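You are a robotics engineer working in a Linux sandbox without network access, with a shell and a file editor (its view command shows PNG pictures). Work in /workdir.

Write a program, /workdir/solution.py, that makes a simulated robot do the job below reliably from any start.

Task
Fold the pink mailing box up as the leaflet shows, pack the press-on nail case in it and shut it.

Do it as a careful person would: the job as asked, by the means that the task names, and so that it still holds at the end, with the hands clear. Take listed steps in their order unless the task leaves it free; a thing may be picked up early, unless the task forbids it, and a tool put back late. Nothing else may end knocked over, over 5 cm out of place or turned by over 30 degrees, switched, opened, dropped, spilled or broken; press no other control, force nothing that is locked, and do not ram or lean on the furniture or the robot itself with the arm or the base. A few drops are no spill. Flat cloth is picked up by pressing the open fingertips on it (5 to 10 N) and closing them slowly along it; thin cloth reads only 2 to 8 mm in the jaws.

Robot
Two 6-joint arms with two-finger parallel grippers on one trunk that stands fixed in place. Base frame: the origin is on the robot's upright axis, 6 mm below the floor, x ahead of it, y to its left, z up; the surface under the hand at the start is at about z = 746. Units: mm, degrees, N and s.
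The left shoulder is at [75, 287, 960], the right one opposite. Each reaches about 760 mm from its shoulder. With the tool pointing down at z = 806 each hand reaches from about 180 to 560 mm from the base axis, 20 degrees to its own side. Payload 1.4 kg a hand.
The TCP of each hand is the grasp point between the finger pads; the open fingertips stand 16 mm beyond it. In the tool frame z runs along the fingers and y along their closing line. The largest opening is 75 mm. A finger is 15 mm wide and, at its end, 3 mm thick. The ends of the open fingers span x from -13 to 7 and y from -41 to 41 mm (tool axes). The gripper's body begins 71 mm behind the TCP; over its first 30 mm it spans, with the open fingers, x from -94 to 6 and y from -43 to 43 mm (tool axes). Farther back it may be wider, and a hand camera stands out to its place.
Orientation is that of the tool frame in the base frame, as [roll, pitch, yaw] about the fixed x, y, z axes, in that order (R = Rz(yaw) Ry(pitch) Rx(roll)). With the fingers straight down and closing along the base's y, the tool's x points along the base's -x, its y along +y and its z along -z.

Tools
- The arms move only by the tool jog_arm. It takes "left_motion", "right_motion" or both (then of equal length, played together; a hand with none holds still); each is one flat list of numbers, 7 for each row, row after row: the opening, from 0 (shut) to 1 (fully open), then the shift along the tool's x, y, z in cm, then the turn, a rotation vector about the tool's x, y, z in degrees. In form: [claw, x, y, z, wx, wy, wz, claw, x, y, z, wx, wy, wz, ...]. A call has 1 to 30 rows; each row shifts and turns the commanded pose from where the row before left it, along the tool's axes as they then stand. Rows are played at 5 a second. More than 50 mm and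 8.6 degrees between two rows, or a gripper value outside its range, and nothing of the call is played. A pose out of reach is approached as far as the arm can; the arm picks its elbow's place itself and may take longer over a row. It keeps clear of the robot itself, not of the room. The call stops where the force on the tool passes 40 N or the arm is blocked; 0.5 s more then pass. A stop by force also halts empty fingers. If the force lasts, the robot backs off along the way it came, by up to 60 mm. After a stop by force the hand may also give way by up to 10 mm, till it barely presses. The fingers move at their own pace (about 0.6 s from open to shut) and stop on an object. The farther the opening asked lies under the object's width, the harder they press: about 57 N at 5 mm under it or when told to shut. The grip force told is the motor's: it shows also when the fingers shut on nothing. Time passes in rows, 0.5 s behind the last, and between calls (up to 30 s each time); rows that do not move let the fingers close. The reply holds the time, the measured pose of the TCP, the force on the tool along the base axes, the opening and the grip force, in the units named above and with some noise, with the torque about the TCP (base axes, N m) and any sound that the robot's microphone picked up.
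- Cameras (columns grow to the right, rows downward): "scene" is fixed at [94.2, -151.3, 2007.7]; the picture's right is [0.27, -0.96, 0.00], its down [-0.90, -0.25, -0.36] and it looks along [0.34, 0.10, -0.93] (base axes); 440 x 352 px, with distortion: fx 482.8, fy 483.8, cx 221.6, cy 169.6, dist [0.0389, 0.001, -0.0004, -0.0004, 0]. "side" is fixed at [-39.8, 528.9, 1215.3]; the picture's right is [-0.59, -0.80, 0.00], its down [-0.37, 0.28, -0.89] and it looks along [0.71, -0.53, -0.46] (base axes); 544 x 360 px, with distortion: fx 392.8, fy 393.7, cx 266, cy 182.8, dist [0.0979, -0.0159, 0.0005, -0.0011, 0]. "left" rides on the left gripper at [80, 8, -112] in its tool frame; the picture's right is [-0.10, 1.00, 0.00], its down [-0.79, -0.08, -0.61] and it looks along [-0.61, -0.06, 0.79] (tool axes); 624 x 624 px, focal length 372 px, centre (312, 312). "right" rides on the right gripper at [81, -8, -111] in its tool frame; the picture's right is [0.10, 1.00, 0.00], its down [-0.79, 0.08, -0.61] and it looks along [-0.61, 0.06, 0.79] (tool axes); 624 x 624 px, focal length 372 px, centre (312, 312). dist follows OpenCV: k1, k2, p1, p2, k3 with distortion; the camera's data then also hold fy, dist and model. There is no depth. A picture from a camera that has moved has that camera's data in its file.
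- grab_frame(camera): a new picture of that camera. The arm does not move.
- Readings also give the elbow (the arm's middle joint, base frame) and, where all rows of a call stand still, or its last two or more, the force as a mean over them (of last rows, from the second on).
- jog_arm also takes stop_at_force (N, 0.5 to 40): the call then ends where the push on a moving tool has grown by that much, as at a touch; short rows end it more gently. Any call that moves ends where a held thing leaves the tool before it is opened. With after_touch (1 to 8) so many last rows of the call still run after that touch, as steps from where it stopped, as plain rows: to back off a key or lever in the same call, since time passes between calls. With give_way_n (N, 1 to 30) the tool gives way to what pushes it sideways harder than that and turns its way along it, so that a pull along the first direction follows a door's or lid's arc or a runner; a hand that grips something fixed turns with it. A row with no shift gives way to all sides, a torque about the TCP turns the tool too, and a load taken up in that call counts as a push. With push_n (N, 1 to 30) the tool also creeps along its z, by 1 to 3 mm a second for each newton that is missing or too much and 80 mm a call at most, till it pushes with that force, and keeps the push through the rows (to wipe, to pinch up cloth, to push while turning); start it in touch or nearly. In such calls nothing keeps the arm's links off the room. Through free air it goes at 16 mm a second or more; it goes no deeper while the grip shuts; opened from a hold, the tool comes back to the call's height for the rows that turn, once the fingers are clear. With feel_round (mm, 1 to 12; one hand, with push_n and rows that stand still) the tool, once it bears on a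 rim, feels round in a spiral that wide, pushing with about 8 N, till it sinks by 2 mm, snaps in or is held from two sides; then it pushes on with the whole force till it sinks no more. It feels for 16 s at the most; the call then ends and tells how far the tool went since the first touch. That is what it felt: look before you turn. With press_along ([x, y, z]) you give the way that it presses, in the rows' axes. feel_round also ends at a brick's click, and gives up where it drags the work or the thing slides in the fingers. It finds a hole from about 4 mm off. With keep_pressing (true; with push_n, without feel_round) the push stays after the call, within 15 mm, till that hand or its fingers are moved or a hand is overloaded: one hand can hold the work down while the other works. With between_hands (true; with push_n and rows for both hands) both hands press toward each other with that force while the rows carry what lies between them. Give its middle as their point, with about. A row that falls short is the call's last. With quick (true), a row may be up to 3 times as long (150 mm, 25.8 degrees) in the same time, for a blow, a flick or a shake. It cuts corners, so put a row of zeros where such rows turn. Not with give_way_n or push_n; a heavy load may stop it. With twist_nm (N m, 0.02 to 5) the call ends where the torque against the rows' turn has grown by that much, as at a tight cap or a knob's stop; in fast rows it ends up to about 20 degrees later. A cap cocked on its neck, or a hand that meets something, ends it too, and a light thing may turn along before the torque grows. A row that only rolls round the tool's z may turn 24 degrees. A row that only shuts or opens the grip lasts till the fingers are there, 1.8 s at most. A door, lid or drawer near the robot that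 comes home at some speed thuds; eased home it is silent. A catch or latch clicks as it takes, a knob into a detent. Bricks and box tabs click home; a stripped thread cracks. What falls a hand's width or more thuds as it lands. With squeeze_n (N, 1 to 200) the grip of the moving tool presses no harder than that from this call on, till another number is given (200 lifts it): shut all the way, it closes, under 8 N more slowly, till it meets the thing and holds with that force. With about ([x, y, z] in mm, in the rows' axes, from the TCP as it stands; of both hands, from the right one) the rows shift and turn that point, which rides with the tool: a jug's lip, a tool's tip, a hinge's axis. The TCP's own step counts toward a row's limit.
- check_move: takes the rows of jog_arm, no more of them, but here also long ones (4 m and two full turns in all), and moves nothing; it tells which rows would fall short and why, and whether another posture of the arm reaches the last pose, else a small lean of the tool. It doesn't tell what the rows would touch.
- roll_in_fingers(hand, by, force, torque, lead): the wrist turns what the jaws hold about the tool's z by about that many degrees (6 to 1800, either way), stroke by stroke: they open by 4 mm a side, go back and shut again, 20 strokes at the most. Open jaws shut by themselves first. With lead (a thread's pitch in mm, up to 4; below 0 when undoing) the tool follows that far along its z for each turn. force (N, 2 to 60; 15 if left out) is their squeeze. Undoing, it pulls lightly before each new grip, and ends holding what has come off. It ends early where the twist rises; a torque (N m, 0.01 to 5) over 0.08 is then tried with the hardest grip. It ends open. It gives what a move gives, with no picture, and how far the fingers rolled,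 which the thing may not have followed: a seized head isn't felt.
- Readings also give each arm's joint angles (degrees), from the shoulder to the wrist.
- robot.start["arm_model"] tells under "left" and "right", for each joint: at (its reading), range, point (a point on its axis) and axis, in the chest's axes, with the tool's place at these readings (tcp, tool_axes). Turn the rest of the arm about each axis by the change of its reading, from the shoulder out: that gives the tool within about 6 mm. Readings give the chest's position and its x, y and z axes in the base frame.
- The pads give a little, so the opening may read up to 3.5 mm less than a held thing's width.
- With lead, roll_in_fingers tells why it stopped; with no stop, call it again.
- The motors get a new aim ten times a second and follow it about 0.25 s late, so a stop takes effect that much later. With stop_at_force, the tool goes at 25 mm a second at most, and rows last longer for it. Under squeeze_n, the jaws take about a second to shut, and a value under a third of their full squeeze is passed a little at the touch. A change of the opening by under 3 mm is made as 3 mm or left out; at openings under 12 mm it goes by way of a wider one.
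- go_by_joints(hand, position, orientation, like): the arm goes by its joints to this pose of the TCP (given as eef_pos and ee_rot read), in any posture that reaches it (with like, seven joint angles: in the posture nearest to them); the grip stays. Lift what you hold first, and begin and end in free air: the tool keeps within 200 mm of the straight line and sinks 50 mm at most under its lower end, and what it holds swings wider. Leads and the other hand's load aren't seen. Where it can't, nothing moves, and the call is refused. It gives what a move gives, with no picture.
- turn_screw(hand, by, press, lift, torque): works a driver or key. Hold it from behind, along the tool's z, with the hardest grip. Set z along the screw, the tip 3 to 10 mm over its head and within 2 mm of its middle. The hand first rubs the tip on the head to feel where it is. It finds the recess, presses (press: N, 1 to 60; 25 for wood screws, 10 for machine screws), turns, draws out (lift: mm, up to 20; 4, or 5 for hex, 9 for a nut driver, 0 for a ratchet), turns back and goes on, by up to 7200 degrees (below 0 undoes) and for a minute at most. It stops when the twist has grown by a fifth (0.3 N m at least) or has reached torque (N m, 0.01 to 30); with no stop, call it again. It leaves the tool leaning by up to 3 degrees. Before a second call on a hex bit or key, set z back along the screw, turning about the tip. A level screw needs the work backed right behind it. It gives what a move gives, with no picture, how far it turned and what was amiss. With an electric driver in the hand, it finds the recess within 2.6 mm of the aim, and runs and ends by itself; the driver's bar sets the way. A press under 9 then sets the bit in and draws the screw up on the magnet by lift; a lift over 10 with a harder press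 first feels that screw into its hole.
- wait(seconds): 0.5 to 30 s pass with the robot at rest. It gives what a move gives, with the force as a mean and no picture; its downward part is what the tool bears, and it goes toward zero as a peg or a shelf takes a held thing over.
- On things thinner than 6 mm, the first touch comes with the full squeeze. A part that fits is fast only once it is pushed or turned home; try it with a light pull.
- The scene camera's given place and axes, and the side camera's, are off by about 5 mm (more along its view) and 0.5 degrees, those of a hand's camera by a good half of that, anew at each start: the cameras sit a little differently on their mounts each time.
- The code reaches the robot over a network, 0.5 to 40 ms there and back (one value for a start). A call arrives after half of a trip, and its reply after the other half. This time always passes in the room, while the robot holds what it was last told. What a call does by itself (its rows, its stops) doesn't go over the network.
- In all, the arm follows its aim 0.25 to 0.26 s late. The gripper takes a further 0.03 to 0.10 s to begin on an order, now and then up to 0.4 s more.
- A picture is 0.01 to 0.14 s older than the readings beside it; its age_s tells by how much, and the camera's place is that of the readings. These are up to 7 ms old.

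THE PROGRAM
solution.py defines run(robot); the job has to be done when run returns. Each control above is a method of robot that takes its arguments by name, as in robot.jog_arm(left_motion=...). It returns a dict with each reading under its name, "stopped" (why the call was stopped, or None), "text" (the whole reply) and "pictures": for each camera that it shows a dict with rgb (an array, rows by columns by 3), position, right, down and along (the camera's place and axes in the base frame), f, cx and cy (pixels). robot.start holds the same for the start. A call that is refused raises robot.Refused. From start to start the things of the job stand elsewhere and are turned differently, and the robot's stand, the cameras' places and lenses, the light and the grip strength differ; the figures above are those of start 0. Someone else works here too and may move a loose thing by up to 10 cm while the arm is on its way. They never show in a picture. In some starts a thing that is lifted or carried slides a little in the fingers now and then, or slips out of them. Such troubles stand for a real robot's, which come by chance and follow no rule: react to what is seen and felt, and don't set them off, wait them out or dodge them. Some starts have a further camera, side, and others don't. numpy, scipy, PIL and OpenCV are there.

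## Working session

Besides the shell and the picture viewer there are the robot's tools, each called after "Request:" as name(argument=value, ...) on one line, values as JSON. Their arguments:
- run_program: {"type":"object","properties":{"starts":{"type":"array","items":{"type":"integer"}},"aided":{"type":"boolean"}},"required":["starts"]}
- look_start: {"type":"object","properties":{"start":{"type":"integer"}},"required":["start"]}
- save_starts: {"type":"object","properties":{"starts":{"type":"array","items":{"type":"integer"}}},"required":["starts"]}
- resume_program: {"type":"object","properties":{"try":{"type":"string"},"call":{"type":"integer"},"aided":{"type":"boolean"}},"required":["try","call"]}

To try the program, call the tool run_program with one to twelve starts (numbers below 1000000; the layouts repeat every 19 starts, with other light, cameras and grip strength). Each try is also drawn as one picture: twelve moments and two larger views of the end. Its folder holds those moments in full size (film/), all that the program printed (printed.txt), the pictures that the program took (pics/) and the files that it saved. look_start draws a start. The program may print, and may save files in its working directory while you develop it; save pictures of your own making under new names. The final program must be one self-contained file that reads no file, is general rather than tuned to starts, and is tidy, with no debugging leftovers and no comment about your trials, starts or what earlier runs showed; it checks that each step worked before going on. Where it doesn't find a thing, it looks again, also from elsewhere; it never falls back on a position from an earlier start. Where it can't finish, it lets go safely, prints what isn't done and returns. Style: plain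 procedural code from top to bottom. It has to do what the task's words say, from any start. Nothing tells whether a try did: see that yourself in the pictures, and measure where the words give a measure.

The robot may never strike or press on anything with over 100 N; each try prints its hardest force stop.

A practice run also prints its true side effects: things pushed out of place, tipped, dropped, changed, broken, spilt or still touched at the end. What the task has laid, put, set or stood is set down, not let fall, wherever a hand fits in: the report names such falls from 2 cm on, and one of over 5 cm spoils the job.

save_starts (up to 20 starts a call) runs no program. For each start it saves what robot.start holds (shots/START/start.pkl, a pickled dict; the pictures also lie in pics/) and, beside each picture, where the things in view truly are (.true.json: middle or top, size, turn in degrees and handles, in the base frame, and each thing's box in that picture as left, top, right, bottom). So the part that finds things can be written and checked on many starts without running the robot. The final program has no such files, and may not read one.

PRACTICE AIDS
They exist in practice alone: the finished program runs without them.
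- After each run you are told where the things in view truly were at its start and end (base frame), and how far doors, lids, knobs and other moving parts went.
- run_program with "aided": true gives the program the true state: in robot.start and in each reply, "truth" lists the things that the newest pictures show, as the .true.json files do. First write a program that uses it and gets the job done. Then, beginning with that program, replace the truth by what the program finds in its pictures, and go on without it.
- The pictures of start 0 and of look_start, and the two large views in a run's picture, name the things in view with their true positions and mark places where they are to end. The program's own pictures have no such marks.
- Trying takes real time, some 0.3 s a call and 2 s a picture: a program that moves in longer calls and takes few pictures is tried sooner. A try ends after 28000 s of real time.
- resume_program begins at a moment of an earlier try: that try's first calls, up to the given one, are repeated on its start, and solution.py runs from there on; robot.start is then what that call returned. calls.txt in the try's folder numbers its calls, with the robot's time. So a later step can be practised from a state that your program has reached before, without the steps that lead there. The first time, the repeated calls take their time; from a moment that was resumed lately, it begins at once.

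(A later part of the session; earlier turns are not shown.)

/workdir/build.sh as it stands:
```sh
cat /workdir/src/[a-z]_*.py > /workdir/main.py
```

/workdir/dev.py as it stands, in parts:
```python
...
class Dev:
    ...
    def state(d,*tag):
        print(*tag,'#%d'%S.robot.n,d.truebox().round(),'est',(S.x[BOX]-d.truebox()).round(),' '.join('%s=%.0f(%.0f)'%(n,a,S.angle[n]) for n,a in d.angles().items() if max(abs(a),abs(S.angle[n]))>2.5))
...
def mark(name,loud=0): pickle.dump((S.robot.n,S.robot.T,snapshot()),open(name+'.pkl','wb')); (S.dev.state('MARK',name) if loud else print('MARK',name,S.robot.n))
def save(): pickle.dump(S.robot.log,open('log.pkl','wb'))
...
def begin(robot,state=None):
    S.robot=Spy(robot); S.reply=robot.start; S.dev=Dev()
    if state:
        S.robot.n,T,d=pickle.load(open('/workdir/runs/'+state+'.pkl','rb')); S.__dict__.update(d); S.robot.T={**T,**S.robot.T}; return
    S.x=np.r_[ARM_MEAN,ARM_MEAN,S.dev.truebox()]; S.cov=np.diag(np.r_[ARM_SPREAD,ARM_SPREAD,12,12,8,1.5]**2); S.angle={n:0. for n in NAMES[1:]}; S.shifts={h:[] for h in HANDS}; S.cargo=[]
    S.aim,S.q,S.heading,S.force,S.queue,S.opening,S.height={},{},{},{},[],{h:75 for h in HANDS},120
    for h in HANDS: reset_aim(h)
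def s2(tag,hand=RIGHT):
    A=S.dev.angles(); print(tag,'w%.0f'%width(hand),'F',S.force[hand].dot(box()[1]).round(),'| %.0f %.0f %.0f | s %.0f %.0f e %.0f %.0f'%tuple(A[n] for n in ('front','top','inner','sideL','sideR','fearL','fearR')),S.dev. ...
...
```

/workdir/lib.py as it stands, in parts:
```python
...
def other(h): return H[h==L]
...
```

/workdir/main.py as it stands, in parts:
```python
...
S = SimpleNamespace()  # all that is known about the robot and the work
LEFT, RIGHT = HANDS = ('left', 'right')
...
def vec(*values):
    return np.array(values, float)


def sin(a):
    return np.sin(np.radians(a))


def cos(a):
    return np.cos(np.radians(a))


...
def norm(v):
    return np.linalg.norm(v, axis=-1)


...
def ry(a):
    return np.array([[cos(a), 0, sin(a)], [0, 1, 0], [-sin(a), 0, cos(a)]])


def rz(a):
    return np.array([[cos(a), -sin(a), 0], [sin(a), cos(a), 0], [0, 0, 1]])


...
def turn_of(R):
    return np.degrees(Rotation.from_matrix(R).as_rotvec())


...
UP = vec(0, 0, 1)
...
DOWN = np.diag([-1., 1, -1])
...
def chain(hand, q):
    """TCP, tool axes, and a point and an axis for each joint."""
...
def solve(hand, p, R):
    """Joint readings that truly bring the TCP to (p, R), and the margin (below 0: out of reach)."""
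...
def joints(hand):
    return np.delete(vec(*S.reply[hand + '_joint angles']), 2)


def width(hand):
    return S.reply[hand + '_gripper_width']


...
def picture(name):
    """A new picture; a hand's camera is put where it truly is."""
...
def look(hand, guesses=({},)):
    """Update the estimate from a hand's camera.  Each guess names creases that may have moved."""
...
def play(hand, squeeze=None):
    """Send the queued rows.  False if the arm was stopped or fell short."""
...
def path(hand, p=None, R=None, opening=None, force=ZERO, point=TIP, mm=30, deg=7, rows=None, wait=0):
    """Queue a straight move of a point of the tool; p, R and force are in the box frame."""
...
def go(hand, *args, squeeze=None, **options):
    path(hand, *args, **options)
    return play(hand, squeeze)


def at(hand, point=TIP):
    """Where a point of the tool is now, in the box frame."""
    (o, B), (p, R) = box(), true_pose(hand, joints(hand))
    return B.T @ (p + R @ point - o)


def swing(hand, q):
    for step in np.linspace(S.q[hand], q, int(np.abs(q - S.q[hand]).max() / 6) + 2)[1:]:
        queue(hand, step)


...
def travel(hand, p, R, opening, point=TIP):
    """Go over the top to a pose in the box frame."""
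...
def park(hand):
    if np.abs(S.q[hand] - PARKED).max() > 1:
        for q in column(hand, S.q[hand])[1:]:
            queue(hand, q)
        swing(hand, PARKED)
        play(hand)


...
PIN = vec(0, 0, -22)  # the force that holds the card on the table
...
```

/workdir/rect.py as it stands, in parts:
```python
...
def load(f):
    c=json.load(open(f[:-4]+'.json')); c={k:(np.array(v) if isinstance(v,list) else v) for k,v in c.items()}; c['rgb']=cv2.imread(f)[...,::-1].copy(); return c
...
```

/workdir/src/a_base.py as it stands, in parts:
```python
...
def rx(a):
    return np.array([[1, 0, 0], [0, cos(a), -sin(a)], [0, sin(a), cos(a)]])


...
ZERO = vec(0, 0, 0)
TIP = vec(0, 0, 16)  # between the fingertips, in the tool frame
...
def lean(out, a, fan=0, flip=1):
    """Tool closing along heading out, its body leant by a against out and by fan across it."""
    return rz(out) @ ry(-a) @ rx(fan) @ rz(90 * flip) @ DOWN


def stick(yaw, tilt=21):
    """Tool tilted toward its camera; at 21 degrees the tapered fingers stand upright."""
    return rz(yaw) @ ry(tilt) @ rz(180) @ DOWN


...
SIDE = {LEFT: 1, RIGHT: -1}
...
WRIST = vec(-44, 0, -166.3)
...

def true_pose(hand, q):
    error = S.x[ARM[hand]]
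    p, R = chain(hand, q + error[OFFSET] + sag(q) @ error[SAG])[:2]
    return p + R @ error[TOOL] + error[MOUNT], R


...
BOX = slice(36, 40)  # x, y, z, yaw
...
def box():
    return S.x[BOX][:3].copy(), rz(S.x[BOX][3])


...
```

Request:
resume_program(try="039_start9", call=231, aided=true)

```text
start 9: the program ran to its end; ended at 466 s after 25 calls; force stops 0; side effects: nail box is still touched; nail box front is still touched; nail box inner is still touched; picture: runs/041_start9/film.png
truly, at the start (base frame, mm): pink mailing box middle [426.0, -8.0, 732.0], turned 30.0 degrees; press-on nail case middle [610.0, -260.0, 741.0], turned 13.0 degrees; pink mailing box inside top [425.0, -6.0, 733.0], turned 30.0 degrees; pink mailing box lid middle [337.0, 145.0, 732.0], turned to 0.0 degrees (shut 90.0, open 0.0); pink mailing box back wall middle [380.0, 71.0, 732.0], turned to -0.0 degrees (shut 90.0, open 0.0); pink mailing box left lid wing middle [251.0, 98.0, 732.0], turned to 0.0 degrees (shut 90.0, open 0.0); pink mailing box left back ear middle [287.0, 16.0, 732.0], turned to 0.0 degrees (shut 90.0, open 0.0); pink mailing box lid flap middle [297.0, 215.0, 732.0], turned to 0.0 degrees (shut 90.0, open 0.0); pink mailing box left side middle [332.0, -62.0, 732.0], turned to 0.0 degrees (shut 90.0, open 0.0); pink mailing box right lid wing middle [421.0, 196.0, 732.0], turned to 0.0 degrees (shut 90.0, open 0.0); pink mailing box right back ear middle [474.0, 124.0, 732.0], turned to 0.0 degrees (shut 90.0, open 0.0); pink mailing box right side middle [519.0, 47.0, 732.0], turned to 0.0 degrees (shut 90.0, open 0.0); pink mailing box front wall middle [471.0, -86.0, 732.0], turned to -0.0 degrees (shut 90.0, open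 0.0); pink mailing box left front ear middle [379.0, -142.0, 732.0], turned to -0.0 degrees (shut 90.0, open 0.0); pink mailing box wall top middle [484.0, -108.0, 732.0], turned to -0.0 degrees (shut 90.0, open 0.0); pink mailing box right front ear middle [566.0, -34.0, 732.0], turned to -0.0 degrees (shut 90.0, open 0.0)
truly, at the end (base frame, mm): pink mailing box middle [399.0, 46.0, 732.0], turned 17.0 degrees; press-on nail case middle [610.0, -260.0, 741.0], turned 13.0 degrees; pink mailing box inside top [399.0, 47.0, 733.0], turned 17.0 degrees; pink mailing box front wall middle [420.0, -20.0, 754.0], turned to 90.0 degrees (shut 90.0, open 0.0); pink mailing box inner wall middle [417.0, -11.0, 758.0], turned to 118.5 degrees (shut 90.0, open 0.0); pink mailing box right side middle [483.0, 71.0, 753.0], turned to 87.3 degrees (shut 90.0, open 0.0); pink mailing box wall top middle [419.0, -18.0, 777.0], turned to 50.2 degrees (shut 90.0, open 0.0); pink mailing box left front ear middle [361.0, -35.0, 755.0], turned to 89.6 degrees (shut 90.0, open 0.0); pink mailing box right back ear middle [440.0, 133.0, 754.0], turned to 76.7 degrees (shut 90.0, open 0.0); pink mailing box left side middle [316.0, 20.0, 753.0], turned to 87.3 degrees (shut 90.0, open 0.0); pink mailing box back wall middle [373.0, 133.0, 732.0], turned to 0.1 degrees (shut 90.0, open 0.0); pink mailing box left back ear middle [317.0, 96.0, 754.0], turned to 75.4 degrees (shut 90.0, open 0.0); pink mailing box right lid wing middle [441.0, 246.0, 732.0], turned to 0.0 degrees (shut 90.0, open 0.0); pink mailing box lid middle [348.0, 214.0, 732.0], turned to -0.1 degrees (shut 90.0, open 0.0); pink mailing box left lid wing middle [254.0, 189.0, 732.0], turned to 0.0 degrees (shut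 90.0, open 0.0); pink mailing box lid flap middle [325.0, 292.0, 732.0], turned to 0.0 degrees (shut 90.0, open 0.0)
truly, parts that move: pink mailing box lid turns from 90 (shut) to 0 (open) degrees: 0 at the start, -0.1 to 0 on the way, -0.1 at the end; pink mailing box back wall turns from 90 (shut) to 0 (open) degrees: -0 at the start, -0.3 to 0.1 on the way, 0.1 at the end; pink mailing box left lid wing turns from 90 (shut) to 0 (open) degrees: 0 at the start, 0 to 0 on the way, 0 at the end; pink mailing box left back ear turns from 90 (shut) to 0 (open) degrees: 0 at the start, 0 to 75.5 on the way, 75.4 at the end; pink mailing box lid flap turns from 90 (shut) to 0 (open) degrees: 0 at the start, 0 to 0 on the way, 0 at the end; pink mailing box left side turns from 90 (shut) to 0 (open) degrees: 0 at the start, 0 to 87.5 on the way, 87.3 at the end; pink mailing box right lid wing turns from 90 (shut) to 0 (open) degrees: 0 at the start, 0 to 0 on the way, 0 at the end; pink mailing box right back ear turns from 90 (shut) to 0 (open) degrees: 0 at the start, 0 to 76.8 on the way, 76.7 at the end
drop [-42.  11.] w52 F [ -0.   1. -26.] | 90 25 120 | s 85 92 e 90 90 [397.  52.  15.]
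MARK drop 239
down [-45.   2.] w32 F [ 0. -1. -6.] | 90 26 127 | s 86 92 e 90 90 [397.  49.  16.]
0 15 [-50.   3.] w22 F [0. 0. 0.] | 90 33 126 | s 87 91 e 90 90 [399.  48.  18.]
0 30 [-53.   2.] w19 F [0. 0. 0.] | 91 39 125 | s 87 92 e 90 90 [399.  48.  18.]
0 60 [-60.   2.] w12 F [0. 0. 0.] | 91 51 123 | s 87 92 e 90 90 [399.  48.  18.]
0 200 [-60.   3.] w11 F [0. 0. 0.] | 91 54 122 | s 87 92 e 90 90 [399.  48.  18.]
MARK pinch 246
  ! 247 left  ['row 2 (row 2: the arm would meet the other arm; short by 10.0 mm and 2.0 degrees)']
  ! 249 left  ['row 1 (row 1: the arm would meet the other arm; short by 28.0 mm and 0.0 degrees)']
  ! 251 left  ['row 1 (row 1: the arm would meet the other arm; short by 41.0 mm and 5.0 degrees)']
left [-61.   3.] w10 F [0. 0. 0.] | 91 57 121 | s 88 92 e 90 90 [399.  49.  16.]
  ! 253 right  ['row 1 (row 1: the arm would meet the other arm; short by 23.0 mm and 1.0 degrees)']
push [-62.   3.] w9 F [0. 0. 0.] | 91 58 121 | s 88 92 e 90 90 [399.  49.  16.]
MARK push 254
rel [-59.   4.] w16 F [0. 0. 0.] | 90 50 118 | s 87 87 e 90 90 [399.  46.  17.]
```

```bash
cd /workdir && cat bodyfit.py | head -60; grep -l check_move runs/*/solution.py; python - <<'EOF'
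import pickle
s=pickle.load(open('shots/0/start.pkl','rb')); print(list(s.keys())); print(s['text'][:200])
EOF
```

```text
import pickle,re,numpy as np
from ak import *
from scipy.optimize import minimize
np.set_printoptions(precision=1,suppress=True,linewidth=200)
D=pickle.load(open('runs/023_start16/body.pkl','rb'))
from collections import Counter
print(Counter(re.sub(r'[-\d.]+','',t.split(';')[0])[:90] for q,t in D))
D=[(q,t) for q,t in D if 'body' in t or 'every row' in t]
Q=np.array([q for q,t in D]); y=np.array(['body' in t for q,t in D])
C=[chain('left',q) for q in Q]; P=np.array([c[0] for c in C]); R=np.array([c[1] for c in C]); pts=np.array([c[2] for c in C])
feats={'p4':pts[:,3],'p5':pts[:,4],'tip':P+R@[0,0,16],'cam':P+R@[80,8,-112],'body':P+R@[-90,0,-80]}
for k,X in feats.items():
    b=max((np.mean((X[:,0]<t)==y),t) for t in range(0,400,5)); print(k,b)
for j in range(6):
    b=max((max(np.mean((Q[:,j]<t)==y),np.mean((Q[:,j]>t)==y)),t) for t in range(-100,180,2)); print('q',j+1,b)
print(y.mean())
import cv2
ims=[]
for k in ('p4','p5','cam'):
  for a,b in ((1,0),(2,0)):
    im=np.full((330,420,3),255,np.uint8); X=feats[k]
    for x,bad in zip(X,y):
        u=(400-x[1])*.6 if a==1 else (x[2]-700)
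        cv2.circle(im,(int(u),int(320-x[0]*.7)),2,(0,0,255) if bad else (0,160,0),-1)
    cv2.putText(im,k+(' y' if a==1 else ' z'),(5,15),0,.5,(0,0,0)); ims.append(im)
cv2.imwrite('tmp/a.png',np.vstack([np.hstack(ims[0::2]),np.hstack(ims[1::2])]))
print('---')
rng=np.random.default_rng(0)
F={'p4':pts[:,3],'p5':pts[:,4],'tip':P+R@[0,0,16],'cam':P+R@[90,8,-125],'body':P+R@[-90,0,-80],'b1':P+R@[-45,70,-90],'b2':P+R@[-45,-70,-90]}
X=np.array([f[:,0] for f in F.values()]).T; t=np.full(len(F),150.)
cost=lambda t:(((X<t).any(1))&~y).sum()+3*((~(X<t).any(1))&y).sum()
for it in range(6):
    for j in range(len(t)):
        c=[(cost(np.where(np.arange(len(t))==j,v,t)),v) for v in range(50,300,3)]; t[j]=min(c)[1]
print(dict(zip(F,t)),'false block',(((X<t).any(1))&~y).sum(),'missed',((~(X<t).any(1))&y).sum())
for i in np.where((~(X<t).any(1))&y)[0]: print(Q[i],X[i],F['cam'][i])
runs/002_start17/solution.py
runs/008_start0/solution.py
runs/022_start16/solution.py
runs/023_start16/solution.py
['stopped', 'text', 'time_s', 'left_eef_pos', 'left_ee_rot', 'left_wrist_force', 'left_torque', 'left_gripper_width', 'left_gripper_force', 'left_joint angles', 'left_elbow', 'right_eef_pos', 'right_ee_rot', 'right_wrist_force', 'right_torque', 'right_gripper_width', 'right_gripper_force', 'right_joint angles', 'right_elbow', 'chest position', 'chest axes', 'pictures', 'arm_model']
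time_s: 0.0
left_eef_pos: [256.6, 97.6, 1000.3]
left_ee_rot: [179.8, 0.5, 179.9]
left_wrist_force: [0.3, 1.4, -0.5]
left_torque: [-0.02, 0.01, -0.03]
left_gripper_width: 74.9
left_gripper_force: 0.0
l
```

```bash
cd /workdir && cat runs/023_start16/solution.py; python - <<'EOF'
import pickle
D=pickle.load(open('runs/023_start16/body.pkl','rb'))
for q,t in [d for d in D if 'body' in d[1]][:2]+[d for d in D if 'other' in d[1]][:1]: print(t[:500])
EOF
```

```text
import sys; sys.path.insert(0,'/workdir')
from steps import *
def run(robot):
    begin(robot); rng=np.random.default_rng(1); out=[]
    swing(Rr,V(60,0,95,80,90,0)); swing(L,V(20,35,75,70,90,0)); play(); print(pose(L)[0],pose(Rr)[0])
    p0,R0=S.cmd[L]
    while len(out)<900:
        p=V(rng.uniform(150,370),rng.uniform(-200,380),rng.uniform(690,800)); R=Rz(rng.uniform(0,360))@Ry(rng.uniform(0,55))@Rz(rng.uniform(0,360))@DOWN
        q,m=ik(L,p-R@TIP,R)
        if m<2: continue
        P=[chain(L,S.q[L]+(q-S.q[L])*t)[:2] for t in (.34,.67,1)]; a=(p0,R0); rows=[]
        for b in P: rows+=[1,*(a[1].T@(b[0]-a[0])/10),*np.degrees(Rot.from_matrix(a[1].T@b[1]).as_rotvec())]; a=b
        try: r=robot.check_move(left_motion=[float(x) for x in rows])
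        except robot.Refused as e: r={'text':'REF'+str(e)}
        out.append((q,r['text']))
    pickle.dump(out,open('body.pkl','wb'))
    for q,t in out[:3]: print(q,t[:300])
left hand would fall short: row 3 (row 3: the arm would meet the robot's body; short by 27.0 mm and 3.0 degrees; no clear posture reaches the last pose from here; it does with the tool turned by [-9.0, 12.0, -2.0] degrees about the base axes)
left hand would fall short: row 3 (row 3: the arm would meet the robot's body; short by 11.0 mm and 1.0 degrees; no clear posture reaches the last pose from here; it does with the tool turned by [-23.0, 17.0, 10.0] degrees about the base axes)
left hand would fall short: row 3 (row 3: the arm would meet the other arm; short by 76.0 mm and 10.0 degrees; no clear posture reaches the last pose from here; it does with the tool turned by [-16.0, 18.0, -17.0] degrees about the base axes)
```

```bash
cd /workdir && cat > solution.py <<'EOF'
import sys; sys.path.insert(0,'/workdir')
from dev import *
def run(robot):
    begin(robot); rng=np.random.default_rng(1); out=[]
    park(LEFT); park(RIGHT)
    for k,(yaw,tilt,az) in enumerate(((0,0,0),(90,0,0),(-90,0,0),(140,10,0),(45,30,-90),(-45,30,-90),(0,35,-90),(100,35,-90))):
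        R=rz(az)@ry(tilt)@rz(yaw-az)@DOWN
        q,m=solve(RIGHT,vec(400,-40,810),R)
        if m<0: print('skip',k,m); continue
        swing(RIGHT,q); play(RIGHT); n=0
        while n<70:
            R=rz(a:=rng.uniform(0,180))@ry(rng.uniform(0,40))@rz(rng.uniform(0,360))@DOWN
            d=rz(rng.uniform(10,170))@vec(1,0,0); c=vec(400,-40,810)+rng.normal(0,1,3)*[25,25,25]
            P=[c+d*r for r in np.arange(280,19,-10)]
            q,m=solve(LEFT,np.array(P),R)
            if m[:22].min()<2: continue
            W=[chain(LEFT,S.q[LEFT]+(q[0]-S.q[LEFT])*t)[:2] for t in (.34,.67)]+[chain(LEFT,x)[:2] for x in q]; a=S.aim[LEFT]; rows=[]
            for b in W: rows+=[1,*(a[1].T@(b[0]-a[0])/10),*turn_of(a[1].T@b[1])]; a=b
            r=robot.check_move(left_motion=[float(x) for x in rows]); n+=1
            out.append((joints(RIGHT),S.aim[RIGHT],q,r['text']))
    pickle.dump(out,open('other.pkl','wb'))
    for o in out[:2]: print(o[3][:300])
EOF
```

```text
(no output)
```

Request:
run_program(starts=[9])

```text
start 9: the program ran to its end; ended at 31 s after 501 calls; force stops 0; side effects: none; picture: runs/042_start9/film.png
truly, at the start (base frame, mm): pink mailing box middle [426.0, -8.0, 732.0], turned 30.0 degrees; press-on nail case middle [610.0, -260.0, 741.0], turned 13.0 degrees; pink mailing box inside top [425.0, -6.0, 733.0], turned 30.0 degrees; pink mailing box lid middle [337.0, 145.0, 732.0], turned to 0.0 degrees (shut 90.0, open 0.0); pink mailing box back wall middle [380.0, 71.0, 732.0], turned to -0.0 degrees (shut 90.0, open 0.0); pink mailing box left lid wing middle [251.0, 98.0, 732.0], turned to 0.0 degrees (shut 90.0, open 0.0); pink mailing box left back ear middle [287.0, 16.0, 732.0], turned to 0.0 degrees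 (shut 90.0, open 0.0); pink mailing box lid flap middle [297.0, 215.0, 732.0], turned to 0.0 degrees (shut 90.0, open 0.0); pink mailing box left side middle [332.0, -62.0, 732.0], turned to 0.0 degrees (shut 90.0, open 0.0); pink mailing box right lid wing middle [421.0, 196.0, 732.0], turned to 0.0 degrees (shut 90.0, open 0.0); pink mailing box right back ear middle [474.0, 124.0, 732.0], turned to 0.0 degrees (shut 90.0, open 0.0); pink mailing box right side middle [519.0, 47.0, 732.0], turned to 0.0 degrees (shut 90.0, open 0.0); pink mailing box front wall middle [471.0, -86.0, 732.0], turned to -0.0 degrees (shut 90.0, open 0.0); pink mailing box left front ear middle [379.0, -142.0, 732.0], turned to -0.0 degrees (shut 90.0, open 0.0); pink mailing box wall top middle [484.0, -108.0, 732.0], turned to -0.0 degrees (shut 90.0, open 0.0); pink mailing box right front ear middle [566.0, -34.0, 732.0], turned to -0.0 degrees (shut 90.0, open 0.0)
truly, at the end (base frame, mm): pink mailing box middle [426.0, -8.0, 732.0], turned 30.0 degrees; press-on nail case middle [610.0, -260.0, 741.0], turned 13.0 degrees; pink mailing box inside top [425.0, -6.0, 733.0], turned 30.0 degrees; pink mailing box left side middle [332.0, -62.0, 732.0], turned to 0.0 degrees (shut 90.0, open 0.0); pink mailing box front wall middle [471.0, -86.0, 732.0], turned to -0.0 degrees (shut 90.0, open 0.0); pink mailing box wall top middle [484.0, -108.0, 732.0], turned to -0.0 degrees (shut 90.0, open 0.0); pink mailing box left front ear middle [379.0, -142.0, 732.0], turned to -0.0 degrees (shut 90.0, open 0.0); pink mailing box back wall middle [380.0, 71.0, 732.0], turned to -0.0 degrees (shut 90.0, open 0.0); pink mailing box inner wall middle [496.0, -129.0, 732.0], turned to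 0.0 degrees (shut 90.0, open 0.0); pink mailing box left back ear middle [287.0, 16.0, 732.0], turned to 0.0 degrees (shut 90.0, open 0.0); pink mailing box right side middle [519.0, 47.0, 732.0], turned to 0.0 degrees (shut 90.0, open 0.0); pink mailing box right front ear middle [566.0, -34.0, 732.0], turned to -0.0 degrees (shut 90.0, open 0.0); pink mailing box right back ear middle [474.0, 124.0, 732.0], turned to 0.0 degrees (shut 90.0, open 0.0); pink mailing box lid middle [337.0, 145.0, 732.0], turned to 0.0 degrees (shut 90.0, open 0.0); pink mailing box left lid wing middle [251.0, 98.0, 732.0], turned to 0.0 degrees (shut 90.0, open 0.0); pink mailing box right lid wing middle [421.0, 196.0, 732.0], turned to 0.0 degrees (shut 90.0, open 0.0)
truly, parts that move: pink mailing box lid turns from 90 (shut) to 0 (open) degrees: 0 at the start, 0 to 0 on the way, 0 at the end; pink mailing box back wall turns from 90 (shut) to 0 (open) degrees: -0 at the start, -0 to -0 on the way, -0 at the end; pink mailing box left lid wing turns from 90 (shut) to 0 (open) degrees: 0 at the start, 0 to 0 on the way, 0 at the end; pink mailing box left back ear turns from 90 (shut) to 0 (open) degrees: 0 at the start, 0 to 0 on the way, 0 at the end; pink mailing box lid flap turns from 90 (shut) to 0 (open) degrees: 0 at the start, 0 to 0 on the way, 0 at the end; pink mailing box left side turns from 90 (shut) to 0 (open) degrees: 0 at the start, 0 to 0 on the way, 0 at the end; pink mailing box right lid wing turns from 90 (shut) to 0 (open) degrees: 0 at the start, 0 to 0 on the way, 0 at the end; pink mailing box right back ear turns from 90 (shut) to 0 (open) degrees: 0 at the start, 0 to 0 on the way, 0 at the end
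skip 2 -4.427554995772482
left hand would fall short: row 18, 19, 20, 21, 22, 23, 24, 25, 26, 27, 28, 29 (row 18: the arm would meet the other arm; short by 7.0 mm and 0.0 degrees; no clear posture reaches the last pose from here)
left hand would fall short: row 24, 25, 26, 27, 28, 29 (row 24: the arm would meet the other arm; short by 10.0 mm and 0.0 degrees; no clear posture reaches the last pose from here; it does with the tool turned by [-20.0, -22.0, 3.0] degrees about the base axes)
```

```bash
cd /workdir && cat > othfit.py <<'EOF'
import pickle,re,numpy as np
from dev import *
from scipy.optimize import least_squares
D=pickle.load(open('runs/042_start9/other.pkl','rb')); X=[]
from collections import Counter
C=Counter()
for qr,aim,q,t in D:
    m=re.search(r'\(row (\d+): (.*?); short by ([\d.]+) mm',t)
    C[(m.group(2),round(float(m.group(3)))) if m else 'ok']+=1
    if not m or 'other' not in m.group(2) or int(m.group(1))<4: continue
    i=int(m.group(1))-3; f=min(1,float(m.group(3))/10); ql=q[i]+(q[i-1]-q[i])*(f if f<1 else .7)
    X.append((chain(LEFT,ql),chain(RIGHT,qr)))
print(C,len(X))
pL,RL,JL=[np.array([x[0][i] for x in X]) for i in range(3)]; pR,RR,JR=[np.array([x[1][i] for x in X]) for i in range(3)]
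t=np.linspace(0,1,5)[:,None]
def spheres(z,p,R,J):
    s=z[:-2].reshape(-1,4); c=p[:,None]+s[:,:3]@R.transpose(0,2,1)
    fore=J[:,2,None]+(J[:,3]-J[:,2])[:,None]*t
    return np.concatenate([c,fore,J[:,3:4]],1),np.r_[s[:,3],[z[-2]]*5,z[-1]]
def gap(z,arg=False):
    a,ra=spheres(z,pL,RL,JL); b,rb=spheres(z,pR,RR,JR)
    g=(norm(a[:,:,None]-b[:,None])-ra[:,None]-rb).reshape(len(a),-1)
    return np.unravel_index(g.argmin(1),(len(ra),)*2) if arg else g.min(1)
rng=np.random.default_rng(0)
for z0 in ([0,0,0,40,-44,0,-80,60,-44,0,-130,50,-44,0,-166,50,80,0,-125,35,40,45],[0,25,0,25,0,-25,0,25,-20,20,-75,50,-20,-20,-75,50,-70,20,-75,50,-70,-20,-75,50,-44,0,-130,50,-44,0,-166,50,80,0,-125,35,30,0,-130,25,40,45]):
  best=None
  for k in range(4):
    r=least_squares(lambda z:np.r_[gap(z),.05*(z-z0)],z0+rng.normal(0,4*k,len(z0)),loss='soft_l1',f_scale=3,max_nfev=60)
    if best is None or r.cost<best.cost: best=r
  z=best.x; g=gap(z); print(z[:-2].reshape(-1,4).round().tolist(),z[-2:],np.percentile(g,[2,10,50,90,98])); print(np.bincount(np.r_[gap(z,1)]))
EOF
python othfit.py
```

```text
Counter({'ok': 140, ('the arm would meet the other arm', 5): 46, ('the arm would meet the other arm', 11): 45, ('the arm would meet the other arm', 4): 41, ('the arm would meet the other arm', 9): 41, ('the arm would meet the other arm', 6): 35, ('the arm would meet the other arm', 7): 32, ('the arm would meet the other arm', 12): 31, ('the arm would meet the other arm', 8): 30, ('the arm would meet the other arm', 10): 26, ('the arm would meet the other arm', 13): 16, ('joint 6 at its end (1 is at the shoulder)', 12): 2, ('joint 6 at its end (1 is at the shoulder)', 5): 1, ('the arm would meet the other arm', 17): 1, ('joint 4 at its end (1 is at the shoulder)', 6): 1, ('joint 4 at its end (1 is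 at the shoulder)', 8): 1, ("the arm would meet the robot's body", 14): 1}) 343
[[0.0, -42.0, -3.0, 17.0], [-43.0, -0.0, -161.0, 67.0], [-39.0, 1.0, -107.0, 49.0], [-44.0, 0.0, -166.0, 50.0], [151.0, 12.0, -143.0, -16.0]] [60.8 64.9] [-16.3 -10.   -0.1  12.5  24.4]
[ 29 440 103   0  26   0   0   0   3   0  85]
[[19.0, 53.0, -10.0, 17.0], [-36.0, -75.0, -17.0, 11.0], [-18.0, 30.0, -78.0, 6.0], [-73.0, -21.0, -72.0, 11.0], [-66.0, 40.0, -76.0, 8.0], [-49.0, -8.0, -90.0, 7.0], [-41.0, -8.0, -136.0, 37.0], [-46.0, -1.0, -166.0, 66.0], [152.0, 6.0, -145.0, -18.0], [16.0, 4.0, -115.0, 17.0]] [38.1 63.9] [-13.4  -9.    0.    8.8  16.9]
[ 41  37  15  41  49   2   0 392  17  22   0   0   0   0   0  70]
```

```bash
cd /workdir && python - <<'EOF'
exec(open('othfit.py').read().split('t=np.linspace')[0].replace('print(C,len(X))',''))
def segd(a0,a1,b0,b1):
    t=np.linspace(0,1,13)[:,None]
    A=a0[:,None]+(a1-a0)[:,None]*t; B=b0[:,None]+(b1-b0)[:,None]*t
    return norm(A[:,:,None]-B[:,None]).reshape(len(A),-1).min(1)
pc=lambda v:np.percentile(v,[0,5,25,50,75,95]).round()
print('tcp',pc(norm(pL-pR))); print('p5',pc(norm(JL[:,4]-JR[:,4]))); print('p4',pc(norm(JL[:,3]-JR[:,3])))
print('p4p5',pc(segd(JL[:,3],JL[:,4],JR[:,3],JR[:,4])))
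print('p5tcp',pc(segd(pL,JL[:,4],pR,JR[:,4])))
print('p4tcp',pc(segd(pL,JL[:,3],pR,JR[:,3])))
bL=pL+RL@vec(-44,0,-80); bR=pR+RR@vec(-44,0,-80)
print('p5body',pc(segd(bL,JL[:,4],bR,JR[:,4])))
cL=pL+RL@vec(85,8,-120); cR=pR+RR@vec(85,-8,-120)
print('cam-body',pc(segd(cL,cL,bR,JR[:,4])),'camcam',pc(norm(cL-cR)))
AL=np.array([x[0][3] for x in X]); AR=np.array([x[1][3] for x in X])
# spheres in tool frame, link5 frame (tool z, joint5 axis), link4 frame, forearm frame
def frames_(p,R,J,A,s):
    f=(J[:,4]-J[:,3])/74; g=(J[:,3]-J[:,2])/252.24
    return [(p,R),(J[:,4],np.stack([A[:,4]*s,np.cross(R[:,:,2],A[:,4]*s),R[:,:,2]],-1)),(J[:,3],np.stack([A[:,4]*s,A[:,3],f],-1)),(J[:,3],np.stack([np.cross(g,A[:,3]),A[:,3],g],-1))]
FL=frames_(pL,RL,JL,AL,1); FR=frames_(pR,RR,JR,AR,-1)
sp=[(0,0,40,0,15),(0,0,-40,0,15),(0,-20,35,-65,25),(0,-20,-35,-65,25),(0,-70,35,-65,25),(0,-70,-35,-65,25),(0,-44,0,-110,45),(1,0,0,0,45),(1,40,0,0,40),(1,-30,0,0,40),(2,0,25,0,45),(2,0,-25,0,45),(2,40,0,40,40),(3,0,0,-70,40),(3,0,0,-140,40),(0,85,0,-120,10)]
K=[s[0] for s in sp]; z0=np.array([s[1:] for s in sp],float).ravel()
def gap(z,arg=False):
    s=z.reshape(-1,4)
    a,b=[np.stack([F[k][0]+F[k][1]@v[:3] for k,v in zip(K,s)],1) for F in (FL,FR)]
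    g=(norm(a[:,:,None]-b[:,None])-s[:,3,None]-s[:,3]).reshape(len(a),-1)
    return np.unravel_index(g.argmin(1),(len(s),)*2) if arg else g.min(1)
rng=np.random.default_rng(0); best=None
for k in range(5):
    r=least_squares(lambda z:np.r_[gap(z),.08*(z-z0)],z0+rng.normal(0,3*k,len(z0)),loss='soft_l1',f_scale=3,max_nfev=50)
    if best is None or r.cost<best.cost: best=r
z=best.x; print(pc(gap(z)))
for k,s,n in zip(K,z.reshape(-1,4).round(),np.bincount(np.r_[gap(z,1)],minlength=len(K))): print(k,s,n)
pickle.dump((K,z),open('oth.pkl','wb'))
EOF
```

```text
tcp [ 10.  36.  68. 107. 145. 202.]
p5 [119. 125. 133. 139. 148. 177.]
p4 [110. 126. 139. 152. 168. 202.]
p4p5 [106. 123. 131. 136. 143. 174.]
p5tcp [  8.  33.  64. 101. 129. 148.]
p4tcp [  7.  32.  64. 102. 130. 149.]
p5body [ 47.  70.  87. 106. 125. 146.]
cam-body [ 16.  44. 137. 194. 217. 258.] camcam [ 39.  92. 182. 260. 322. 362.]
[-16.  -5.  -2.  -0.   2.   7.]
0 [ 18.  66. -19.  15.] 17
0 [  4. -43. -10.  16.] 14
0 [-32.  63. -76.   9.] 28
0 [ -22.  -29. -103.   11.] 16
0 [-99.  54. -70.   8.] 35
0 [-101.  -52.  -70.    9.] 35
0 [ -48.   15. -137.   11.] 10
1 [ 4. -3.  5. 31.] 56
1 [72.  0.  4. 31.] 254
1 [-28.   8. -26.  24.] 3
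2 [ 9.  2. -2. 50.] 36
2 [  9. -11.  20.  36.] 28
2 [71.  0. 55. 30.] 126
3 [  2.   1. -69.  41.] 0
3 [   1.    1. -140.   38.] 0
0 [  95.    0. -125.    8.] 28
```

```bash
cd /workdir && python - <<'EOF'
s=open('src/a_base.py').read()
s=s.replace('''def true_pose(hand, q):''','''def spheres(hand, q, opening):
    """Middles and radii of balls that cover the hand, its camera, the wrist and the forearm."""
    p, R, points, axes = chain(hand, q)
    balls = [(-44, 0, -95, 36), (-44, 0, -166, 33), (90, 0, -125, 15), (45, 0, -125, 12)]
    for y in (1, -1):
        balls += [(0, y * opening / 2, 8, 13), (-18, y * (opening / 2 + 4), -25, 20), (-5, y * 48, -68, 20),
                  (-48, y * 48, -62, 20), (-88, y * 48, -68, 18)]
    balls = np.array(balls)
    arm = [points[4] + 72 * SIDE[hand] * axes[4], points[3], (2 * points[3] + points[2]) / 3]
    return np.r_[p + balls[:, :3] @ R.T, arm], np.r_[balls[:, 3], 33, 50, 40]


def true_pose(hand, q):''')
open('src/a_base.py','w').write(s)
EOF
sh build.sh; python - <<'EOF'
import pickle,re
from dev import *
D=pickle.load(open('runs/042_start9/other.pkl','rb')); G=[];ok=[]
def gap(ql,qr):
    a,ra=spheres(LEFT,ql,75); b,rb=spheres(RIGHT,qr,75); return (norm(a[:,None]-b)-ra[:,None]-rb).min()
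for qr,aim,q,t in D:
    m=re.search(r'\(row (\d+): (.*?); short by ([\d.]+) mm',t)
    if not m: ok.append(min(gap(x,qr) for x in q))
    if not m or 'other' not in m.group(2) or int(m.group(1))<4: continue
    i=int(m.group(1))-3; f=min(1.3,float(m.group(3))/10); G.append(gap(q[i]+(q[i-1]-q[i])*f,qr))
print(np.percentile(G,[0,5,25,50,75,95,100]),np.percentile(ok,[0,5,25,50]))
EOF
```

```text
[-43.1 -32.1 -23.2 -15.7  -5.9   5.4  16.1] [-51.4 -36.4 -28.7 -20.4]
```

```bash
cd /workdir && python - <<'EOF'
import pickle,re
from dev import *
from scipy.optimize import least_squares
D=pickle.load(open('runs/042_start9/other.pkl','rb')); G=[];ok=[]
def sp(h,q):
    c=spheres(h,q,75)[0]; p,R,P,A=chain(h,q); return np.r_[c,[P[3]+(P[4]-P[3])*.55+68*SIDE[h]*A[4]]]
idx=np.array([0,1,2,3,4,5,6,7,8,4,5,6,7,8,9,10,11,12])
def dist(ql,qr): return norm(sp(LEFT,ql)[:,None]-sp(RIGHT,qr))
for qr,aim,q,t in D:
    m=re.search(r'\(row (\d+): (.*?); short by ([\d.]+) mm',t)
    if not m: ok.append(np.min([dist(x,qr) for x in q],0))
    if not m or 'other' not in m.group(2) or int(m.group(1))<4: continue
    i=int(m.group(1))-3; f=min(1.3,float(m.group(3))/10); G.append(dist(q[i]+(q[i-1]-q[i])*f,qr))
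G=np.array(G); ok=np.array(ok); r0=np.array([36,33,15,12,13,20,20,20,18,33,50,40,28.])
gap=lambda r,G:(G-r[idx][:,None]-r[idx]).reshape(len(G),-1).min(1)
r=least_squares(lambda r:np.r_[gap(r,G),np.minimum(gap(r,ok),0),.1*(r-r0)],r0).x
print(r,np.percentile(gap(r,G),[0,5,25,50,75,95,100]),np.percentile(gap(r,ok),[0,5,25,50]))
r=np.array([30,32,15,10,5,10,10,12,12,32,50,40,28.]);print(np.percentile(gap(r,G),[0,5,25,50,75,95,100]),np.percentile(gap(r,ok),[0,5,25,50]))
EOF
```

```text
[-2.6 38.7  6.6  0.3  5.   2.2  4.8  2.4 11.1 33.5 52.  26.3 28.7] [-15.5  -7.8  -3.1  -0.1   3.7   9.8  22.6] [-14.4  -6.4  -0.1   5.3]
[-31.1 -20.   -9.5  -2.9   2.2   9.2  18.9] [-39.4 -25.  -12.4  -5.6]
```

```bash
cd /workdir && python - <<'EOF'
s=open('src/a_base.py').read()
a=s.index('def spheres'); b=s.index('def true_pose')
s=s[:a]+'''def balls(hand, q, opening):
    """Middles and radii of balls that stand for the hand, its camera, the wrist and the forearm."""
    p, R, (_, _, elbow, bend, wrist, _), axes = chain(hand, q)
    on_hand = [(-44, 0, -95, 28), (*WRIST, 34), (90, 0, -125, 13), (45, 0, -125, 10)]
    for y in (1, -1):
        on_hand += [(0, y * opening / 2, 8, 6), (-18, y * (opening / 2 + 4), -25, 10),
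                    (-5, y * 48, -68, 8), (-48, y * 48, -62, 8), (-88, y * 48, -68, 12)]
    on_hand, out = np.array(on_hand), 70 * SIDE[hand] * axes[4]
    on_arm = [wrist + out, (wrist + bend) / 2 + out, bend, (2 * bend + elbow) / 3]
    return np.r_[p + on_hand[:, :3] @ R.T, on_arm], np.r_[on_hand[:, 3], 34, 30, 51, 35]


def clearance(a, b):
    return (norm(a[0][:, None] - b[0]) - a[1][:, None] - b[1]).min()


'''+s[b:]
open('src/a_base.py','w').write(s)
EOF
sh build.sh; cat > pl2.py <<'EOF'
import pickle,itertools
from dev import *
def load(m):
    S.__dict__.update(pickle.load(open('runs/%s.pkl'%m,'rb'))[2])
def Q(h,p,R,w=0,point=TIP,force=ZERO):
    o,B=box(); q,m=solve(h,o+B@(vec(*p)-R@point),B@R); return balls(h,q,w),m,q
EOF
python - <<'EOF'
from pl2 import *
load('041_start9/pinch'); S.x[BOX][:2]=402,46
qr=S.q[RIGHT]; br=balls(RIGHT,qr,10); print(qr,S.q[LEFT],clearance(br,balls(LEFT,S.q[LEFT],50)))
for XR,fan in ((-15,0),(-15,-20),(-15,20),(-50,-20),(-50,20),(45,0),(45,-20),(45,20)):
  br,mr,_=Q(RIGHT,(XR,-65,7),lean(-90,0,fan,1),10); res=[]
  for X in (-70,-50,50,70):
    for yaw in range(0,360,30):
      for tx in (-15,0,15):
        for ty in (-15,0,15):
          R=rx(tx)@ry(ty)@stick(yaw,14); b,m,q=Q(LEFT,(X,-64,50),R)
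          res.append((min(m,clearance(b,br)/2,10)-np.hypot(tx,ty)/5,X,yaw,tx,ty,round(m),round(clearance(b,br))))
  print(XR,fan,round(mr),(lean(-90,0,fan,1)@WRIST).round(),max(res))
EOF
```

```text
[36.7 60.4 65.6 55.  88.1 23.7] [ 20.7  43.2 107.2  17.9  79.5 118. ] -0.5173146575373764
-15 0 27 [ 44.   0. 166.] (np.float64(-4.533672152382993), -70, 180, -15, -15, 7, -1)
-15 -20 -13 [ 98.   0. 141.] (np.float64(-1.2459324758097967), -70, 30, -15, -15, 28, 6)
-15 20 31 [-16.  -0. 171.] (np.float64(5.757359312880714), 70, 150, -15, 15, 16, 29)
-50 -20 1 [ 98.   0. 141.] (np.float64(-0.9131449405040986), -50, 120, 15, -15, 30, 7)
-50 20 20 [-16.  -0. 171.] (np.float64(10.0), 70, 120, 0, 0, 15, 25)
45 0 -1 [ 44.   0. 166.] (np.float64(5.757359312880714), -70, 30, 15, -15, 22, 22)
45 -20 -41 [ 98.   0. 141.] (np.float64(2.7674658194811084), -70, 30, -15, -15, 28, 14)
45 20 41 [-16.  -0. 171.] (np.float64(-7.53870218504664), -70, 60, -15, -15, 25, -7)
```

```bash
cd /workdir && cat > solution.py <<'EOF'
import sys; sys.path.insert(0,'/workdir')
from dev import *
def run(robot):
    begin(robot,'035_start9/placed')
    R=lean(8,8,-12,1); IN=lambda w:vec(-6,-w/2*np.sign(R[0,1]),16)
    park(RIGHT)
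    travel(LEFT,vec(38,10,70),R,75,IN(75)); look(LEFT)
    path(LEFT,vec(38,10,5),point=IN(75),mm=12,wait=1); go(LEFT,vec(38,10,2),point=IN(75),force=PIN*.9,rows=3); s2('pin',LEFT)
    X=-40; W=lambda a:lean(-90,a,18,1); T=lambda w:vec(6,w/2*np.sign(W(0)[1,1]),16)
    def s3(t): s2('%s %s'%(t,at(RIGHT,T(width(RIGHT)))[1:].round()))
    travel(RIGHT,vec(X,-180,40),W(-45),0); look(RIGHT); go(RIGHT,vec(X,-175,4),point=T(0))
    go(RIGHT,vec(X,-140,4),mm=8,point=T(0))
    for f in np.linspace(0,102,22)[1:]:
        r,a,w=[np.interp(f,(0,30,60,100),v) for v in ((71,63,60,62),(-45,-42,-32,-20),(0,0,20,52))]
        path(RIGHT,vec(X,-69-r*cos(f),1.5+r*sin(f)),W(a),w,point=T(w),rows=1)
    play(RIGHT); s3('arc')
    go(LEFT,at(LEFT,IN(75)),lean(8,5,-12,1),50,PIN*.9,IN(53),rows=3,wait=3,squeeze=10); mark('up')
    path(RIGHT,vec(X,-54,63),force=vec(0,2,-2),point=T(52),rows=2)
    path(RIGHT,vec(X,-45,60),force=vec(0,3,-3),point=T(52),rows=2)
    go(RIGHT,vec(X,-42,55),force=vec(0,3,-6),point=T(52),rows=2)
    for F in (10,14,18,20,22,24,26,28,28,28,28,28):
        z=at(RIGHT,T(52))[2]
        if z<34: break
        go(RIGHT,vec(X,-40,z),force=vec(0,1,-F),rows=2,wait=3,point=T(52))
    s3('drop')
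    go(RIGHT,vec(X,-45,12),W(-5),30,force=vec(0,-1,-6),rows=5,wait=1,point=T(30),squeeze=15); s3('down')
    go(RIGHT,vec(X,-65.7,10),W(0),opening=0,rows=3,wait=6,squeeze=60); s3('pinch'); mark('pinch')
    go(LEFT,at(LEFT),opening=70,rows=2,wait=2); go(LEFT,at(LEFT)+vec(0,25,70)); s3('left')
    travel(LEFT,vec(68,-64,90),stick(120,14),0); look(LEFT,[dict(front=90,top=55,inner=120,sideL=88,sideR=88,fearL=90,fearR=90)]); S.dev.state(); mark('above')
    go(LEFT,vec(68,-63.5,50),mm=10,point=vec(6,0,16))
    for F in (8,16,22,28,33,33):
        go(LEFT,vec(68,-63.5,at(LEFT,vec(6,0,16))[2]),force=-F*UP,rows=2,wait=3,point=vec(6,0,16)); s2(str(at(LEFT).round()),LEFT)
    mark('press')
    for q in (30,15,8):
        go(RIGHT,opening=0,squeeze=q,wait=5); s3(q)
    picture('left')
    go(RIGHT,opening=20,wait=5); s3('open')
    go(LEFT,at(LEFT)+30*UP,rows=4); s3('off')
    save()
EOF
```

```text
(no output)
```

Request:
resume_program(try="035_start9", call=222, aided=true)

```text
start 9: the program ran to its end; ended at 479 s after 43 calls; force stops 3, the hardest at 71 N; side effects: nail box roll is still touched; nail box inner is still touched; nail box left front ear is still touched; picture: runs/043_start9/film.png
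truly, at the start (base frame, mm): pink mailing box middle [426.0, -8.0, 732.0], turned 30.0 degrees; press-on nail case middle [610.0, -260.0, 741.0], turned 13.0 degrees; pink mailing box inside top [425.0, -6.0, 733.0], turned 30.0 degrees; pink mailing box lid middle [337.0, 145.0, 732.0], turned to 0.0 degrees (shut 90.0, open 0.0); pink mailing box back wall middle [380.0, 71.0, 732.0], turned to -0.0 degrees (shut 90.0, open 0.0); pink mailing box left lid wing middle [251.0, 98.0, 732.0], turned to 0.0 degrees (shut 90.0, open 0.0); pink mailing box left back ear middle [287.0, 16.0, 732.0], turned to 0.0 degrees (shut 90.0, open 0.0); pink mailing box lid flap middle [297.0, 215.0, 732.0], turned to 0.0 degrees (shut 90.0, open 0.0); pink mailing box left side middle [332.0, -62.0, 732.0], turned to 0.0 degrees (shut 90.0, open 0.0); pink mailing box right lid wing middle [421.0, 196.0, 732.0], turned to 0.0 degrees (shut 90.0, open 0.0); pink mailing box right back ear middle [474.0, 124.0, 732.0], turned to 0.0 degrees (shut 90.0, open 0.0); pink mailing box right side middle [519.0, 47.0, 732.0], turned to 0.0 degrees (shut 90.0, open 0.0); pink mailing box front wall middle [471.0, -86.0, 732.0], turned to -0.0 degrees (shut 90.0, open 0.0); pink mailing box left front ear middle [379.0, -142.0, 732.0], turned to -0.0 degrees (shut 90.0, open 0.0); pink mailing box wall top middle [484.0, -108.0, 732.0], turned to -0.0 degrees (shut 90.0, open 0.0); pink mailing box right front ear middle [566.0, -34.0, 732.0], turned to -0.0 degrees (shut 90.0, open 0.0)
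truly, at the end (base frame, mm): pink mailing box middle [393.0, 56.0, 732.0], turned 12.0 degrees; press-on nail case middle [610.0, -260.0, 741.0], turned 13.0 degrees; pink mailing box inside top [393.0, 58.0, 733.0], turned 12.0 degrees; pink mailing box left front ear middle [340.0, -30.0, 762.0], turned to 75.7 degrees (shut 90.0, open 0.0); pink mailing box right front ear middle [474.0, 1.0, 760.0], turned to 79.0 degrees (shut 90.0, open 0.0); pink mailing box wall top middle [413.0, -33.0, 773.0], turned to 3.7 degrees (shut 90.0, open 0.0); pink mailing box front wall middle [410.0, -22.0, 751.0], turned to 60.5 degrees (shut 90.0, open 0.0); pink mailing box right side middle [483.0, 76.0, 753.0], turned to 74.0 degrees (shut 90.0, open 0.0); pink mailing box inner wall middle [413.0, -33.0, 797.0], turned to 30.9 degrees (shut 90.0, open 0.0); pink mailing box left side middle [300.0, 36.0, 752.0], turned to 67.4 degrees (shut 90.0, open 0.0); pink mailing box right back ear middle [446.0, 141.0, 759.0], turned to 75.9 degrees (shut 90.0, open 0.0); pink mailing box back wall middle [373.0, 145.0, 732.0], turned to 0.0 degrees (shut 90.0, open 0.0); pink mailing box left back ear middle [306.0, 111.0, 761.0], turned to 75.1 degrees (shut 90.0, open 0.0); pink mailing box right lid wing middle [450.0, 252.0, 732.0], turned to 0.0 degrees (shut 90.0, open 0.0); pink mailing box lid middle [355.0, 228.0, 732.0], turned to 0.0 degrees (shut 90.0, open 0.0); pink mailing box left lid wing middle [259.0, 210.0, 732.0], turned to 0.3 degrees (shut 90.0, open 0.0)
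truly, parts that move: pink mailing box lid turns from 90 (shut) to 0 (open) degrees: 0 at the start, 0 to 0.1 on the way, 0 at the end; pink mailing box back wall turns from 90 (shut) to 0 (open) degrees: -0 at the start, -0.1 to 0.2 on the way, 0 at the end; pink mailing box left lid wing turns from 90 (shut) to 0 (open) degrees: 0 at the start, 0 to 0.3 on the way, 0.3 at the end; pink mailing box left back ear turns from 90 (shut) to 0 (open) degrees: 0 at the start, 0 to 75.5 on the way, 75.1 at the end; pink mailing box lid flap turns from 90 (shut) to 0 (open) degrees: 0 at the start, 0 to 0 on the way, 0 at the end; pink mailing box left side turns from 90 (shut) to 0 (open) degrees: 0 at the start, 0 to 85.7 on the way, 67.4 at the end; pink mailing box right lid wing turns from 90 (shut) to 0 (open) degrees: 0 at the start, 0 to 0 on the way, 0 at the end; pink mailing box right back ear turns from 90 (shut) to 0 (open) degrees: 0 at the start, 0 to 76.8 on the way, 75.9 at the end
  unreachable 224 l -0
  unreachable 224 l -0
pin w75 F [  0.   0. -20.] | 0 0 36 | s 71 60 e 80 76 [397.  50.  15.]
arc [-62.  63.] w52 F [0. 0. 0.] | 78 8 58 | s 71 60 e 85 90 [397.  50.  15.]
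  unreachable 230 l -15
MARK up 231
  ! 240 right stopped in row 3 (right hand): the force on the tool passed its limit at 71 N (the reading []
drop [-42.  18.] w52 F [0. 0. 0.] | 57 11 62 | s 76 84 e 80 84 [397.  39.  17.]
down [-58.   3.] w30 F [-0. -1. -6.] | 74 10 52 | s 75 83 e 84 87 [396.  40.  16.]
pinch [-71.  16.] w5 F [0. 0. 0.] | 90 -3 11 | s 67 84 e 89 90 [398.  42.  15.]
MARK pinch 243
  ! 244 left  ['row 1 (row 1: the arm would meet the other arm; short by 21.0 mm and 3.0 degrees)']
  ! 246 left  ['row 1 (row 1: the arm would meet the other arm; short by 24.0 mm and 0.0 degrees)']
left [-70.  17.] w5 F [0. 0. 0.] | 90 -2 12 | s 68 76 e 89 90 [397.  43.  15.]
  ! 248 left  ['row 1 (row 1: the arm would meet the other arm; short by 36.0 mm and 4.0 degrees)']
  look 250 l 0.72 38 [ 5.4 -3.9  0.  -0.  -0.  -0.2]
#250 [397.  43. 732.  15.] est [12.  2. -2.  0.] front=90(89) top=-2(55) inner=12(120) sideL=68(88) fearL=89(90) bearL=75(76) sideR=76(86) fearR=90(90) bearR=76(78)
MARK above 250
  unreachable 250 l -4
[ 55. -31.  16.] w0 F [ 0.  0. -8.] | 90 -2 12 | s 68 76 e 89 90 [397.  43.  15.]
[ 56. -34.   1.] w0 F [  0.   0. -16.] | 90 -3 12 | s 68 76 e 90 90 [396.  43.  15.]
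[ 50. -33.  -9.] w0 F [  0.   0. -22.] | 90 -3 12 | s 68 76 e 89 90 [396.  43.  15.]
  ! 255 left stopped in row 4 (left hand): the force on the tool passed its limit at 40 N (the readings []
[ 57. -40.   1.] w0 F [0. 0. 0.] | 90 -3 12 | s 68 76 e 89 90 [396.  43.  15.]
[ 49. -32. -10.] w0 F [  0.   0. -33.] | 89 -3 12 | s 67 76 e 89 89 [396.  43.  15.]
  ! 258 left stopped in row 1 (left hand): the force on the tool passed its limit at 42 N (the readings []
[ 57. -41.   2.] w0 F [0. 0. 0.] | 89 -4 12 | s 67 76 e 89 89 [396.  43.  15.]
MARK press 259
30 [-67.  16.] w5 F [0. 0. 0.] | 89 -4 12 | s 67 75 e 89 89 [396.  43.  15.]
15 [-67.  16.] w6 F [0. 0. 0.] | 89 -4 12 | s 67 75 e 89 89 [396.  43.  15.]
8 [-66.  16.] w6 F [0. 0. 0.] | 88 -3 13 | s 67 75 e 89 89 [396.  43.  15.]
open [-59.  17.] w20 F [0. 0. 0.] | 79 4 31 | s 67 75 e 85 86 [396.  43.  15.]
off [-60.  17.] w20 F [0. 0. 0.] | 60 4 31 | s 67 74 e 76 79 [393.  56.  13.]
```

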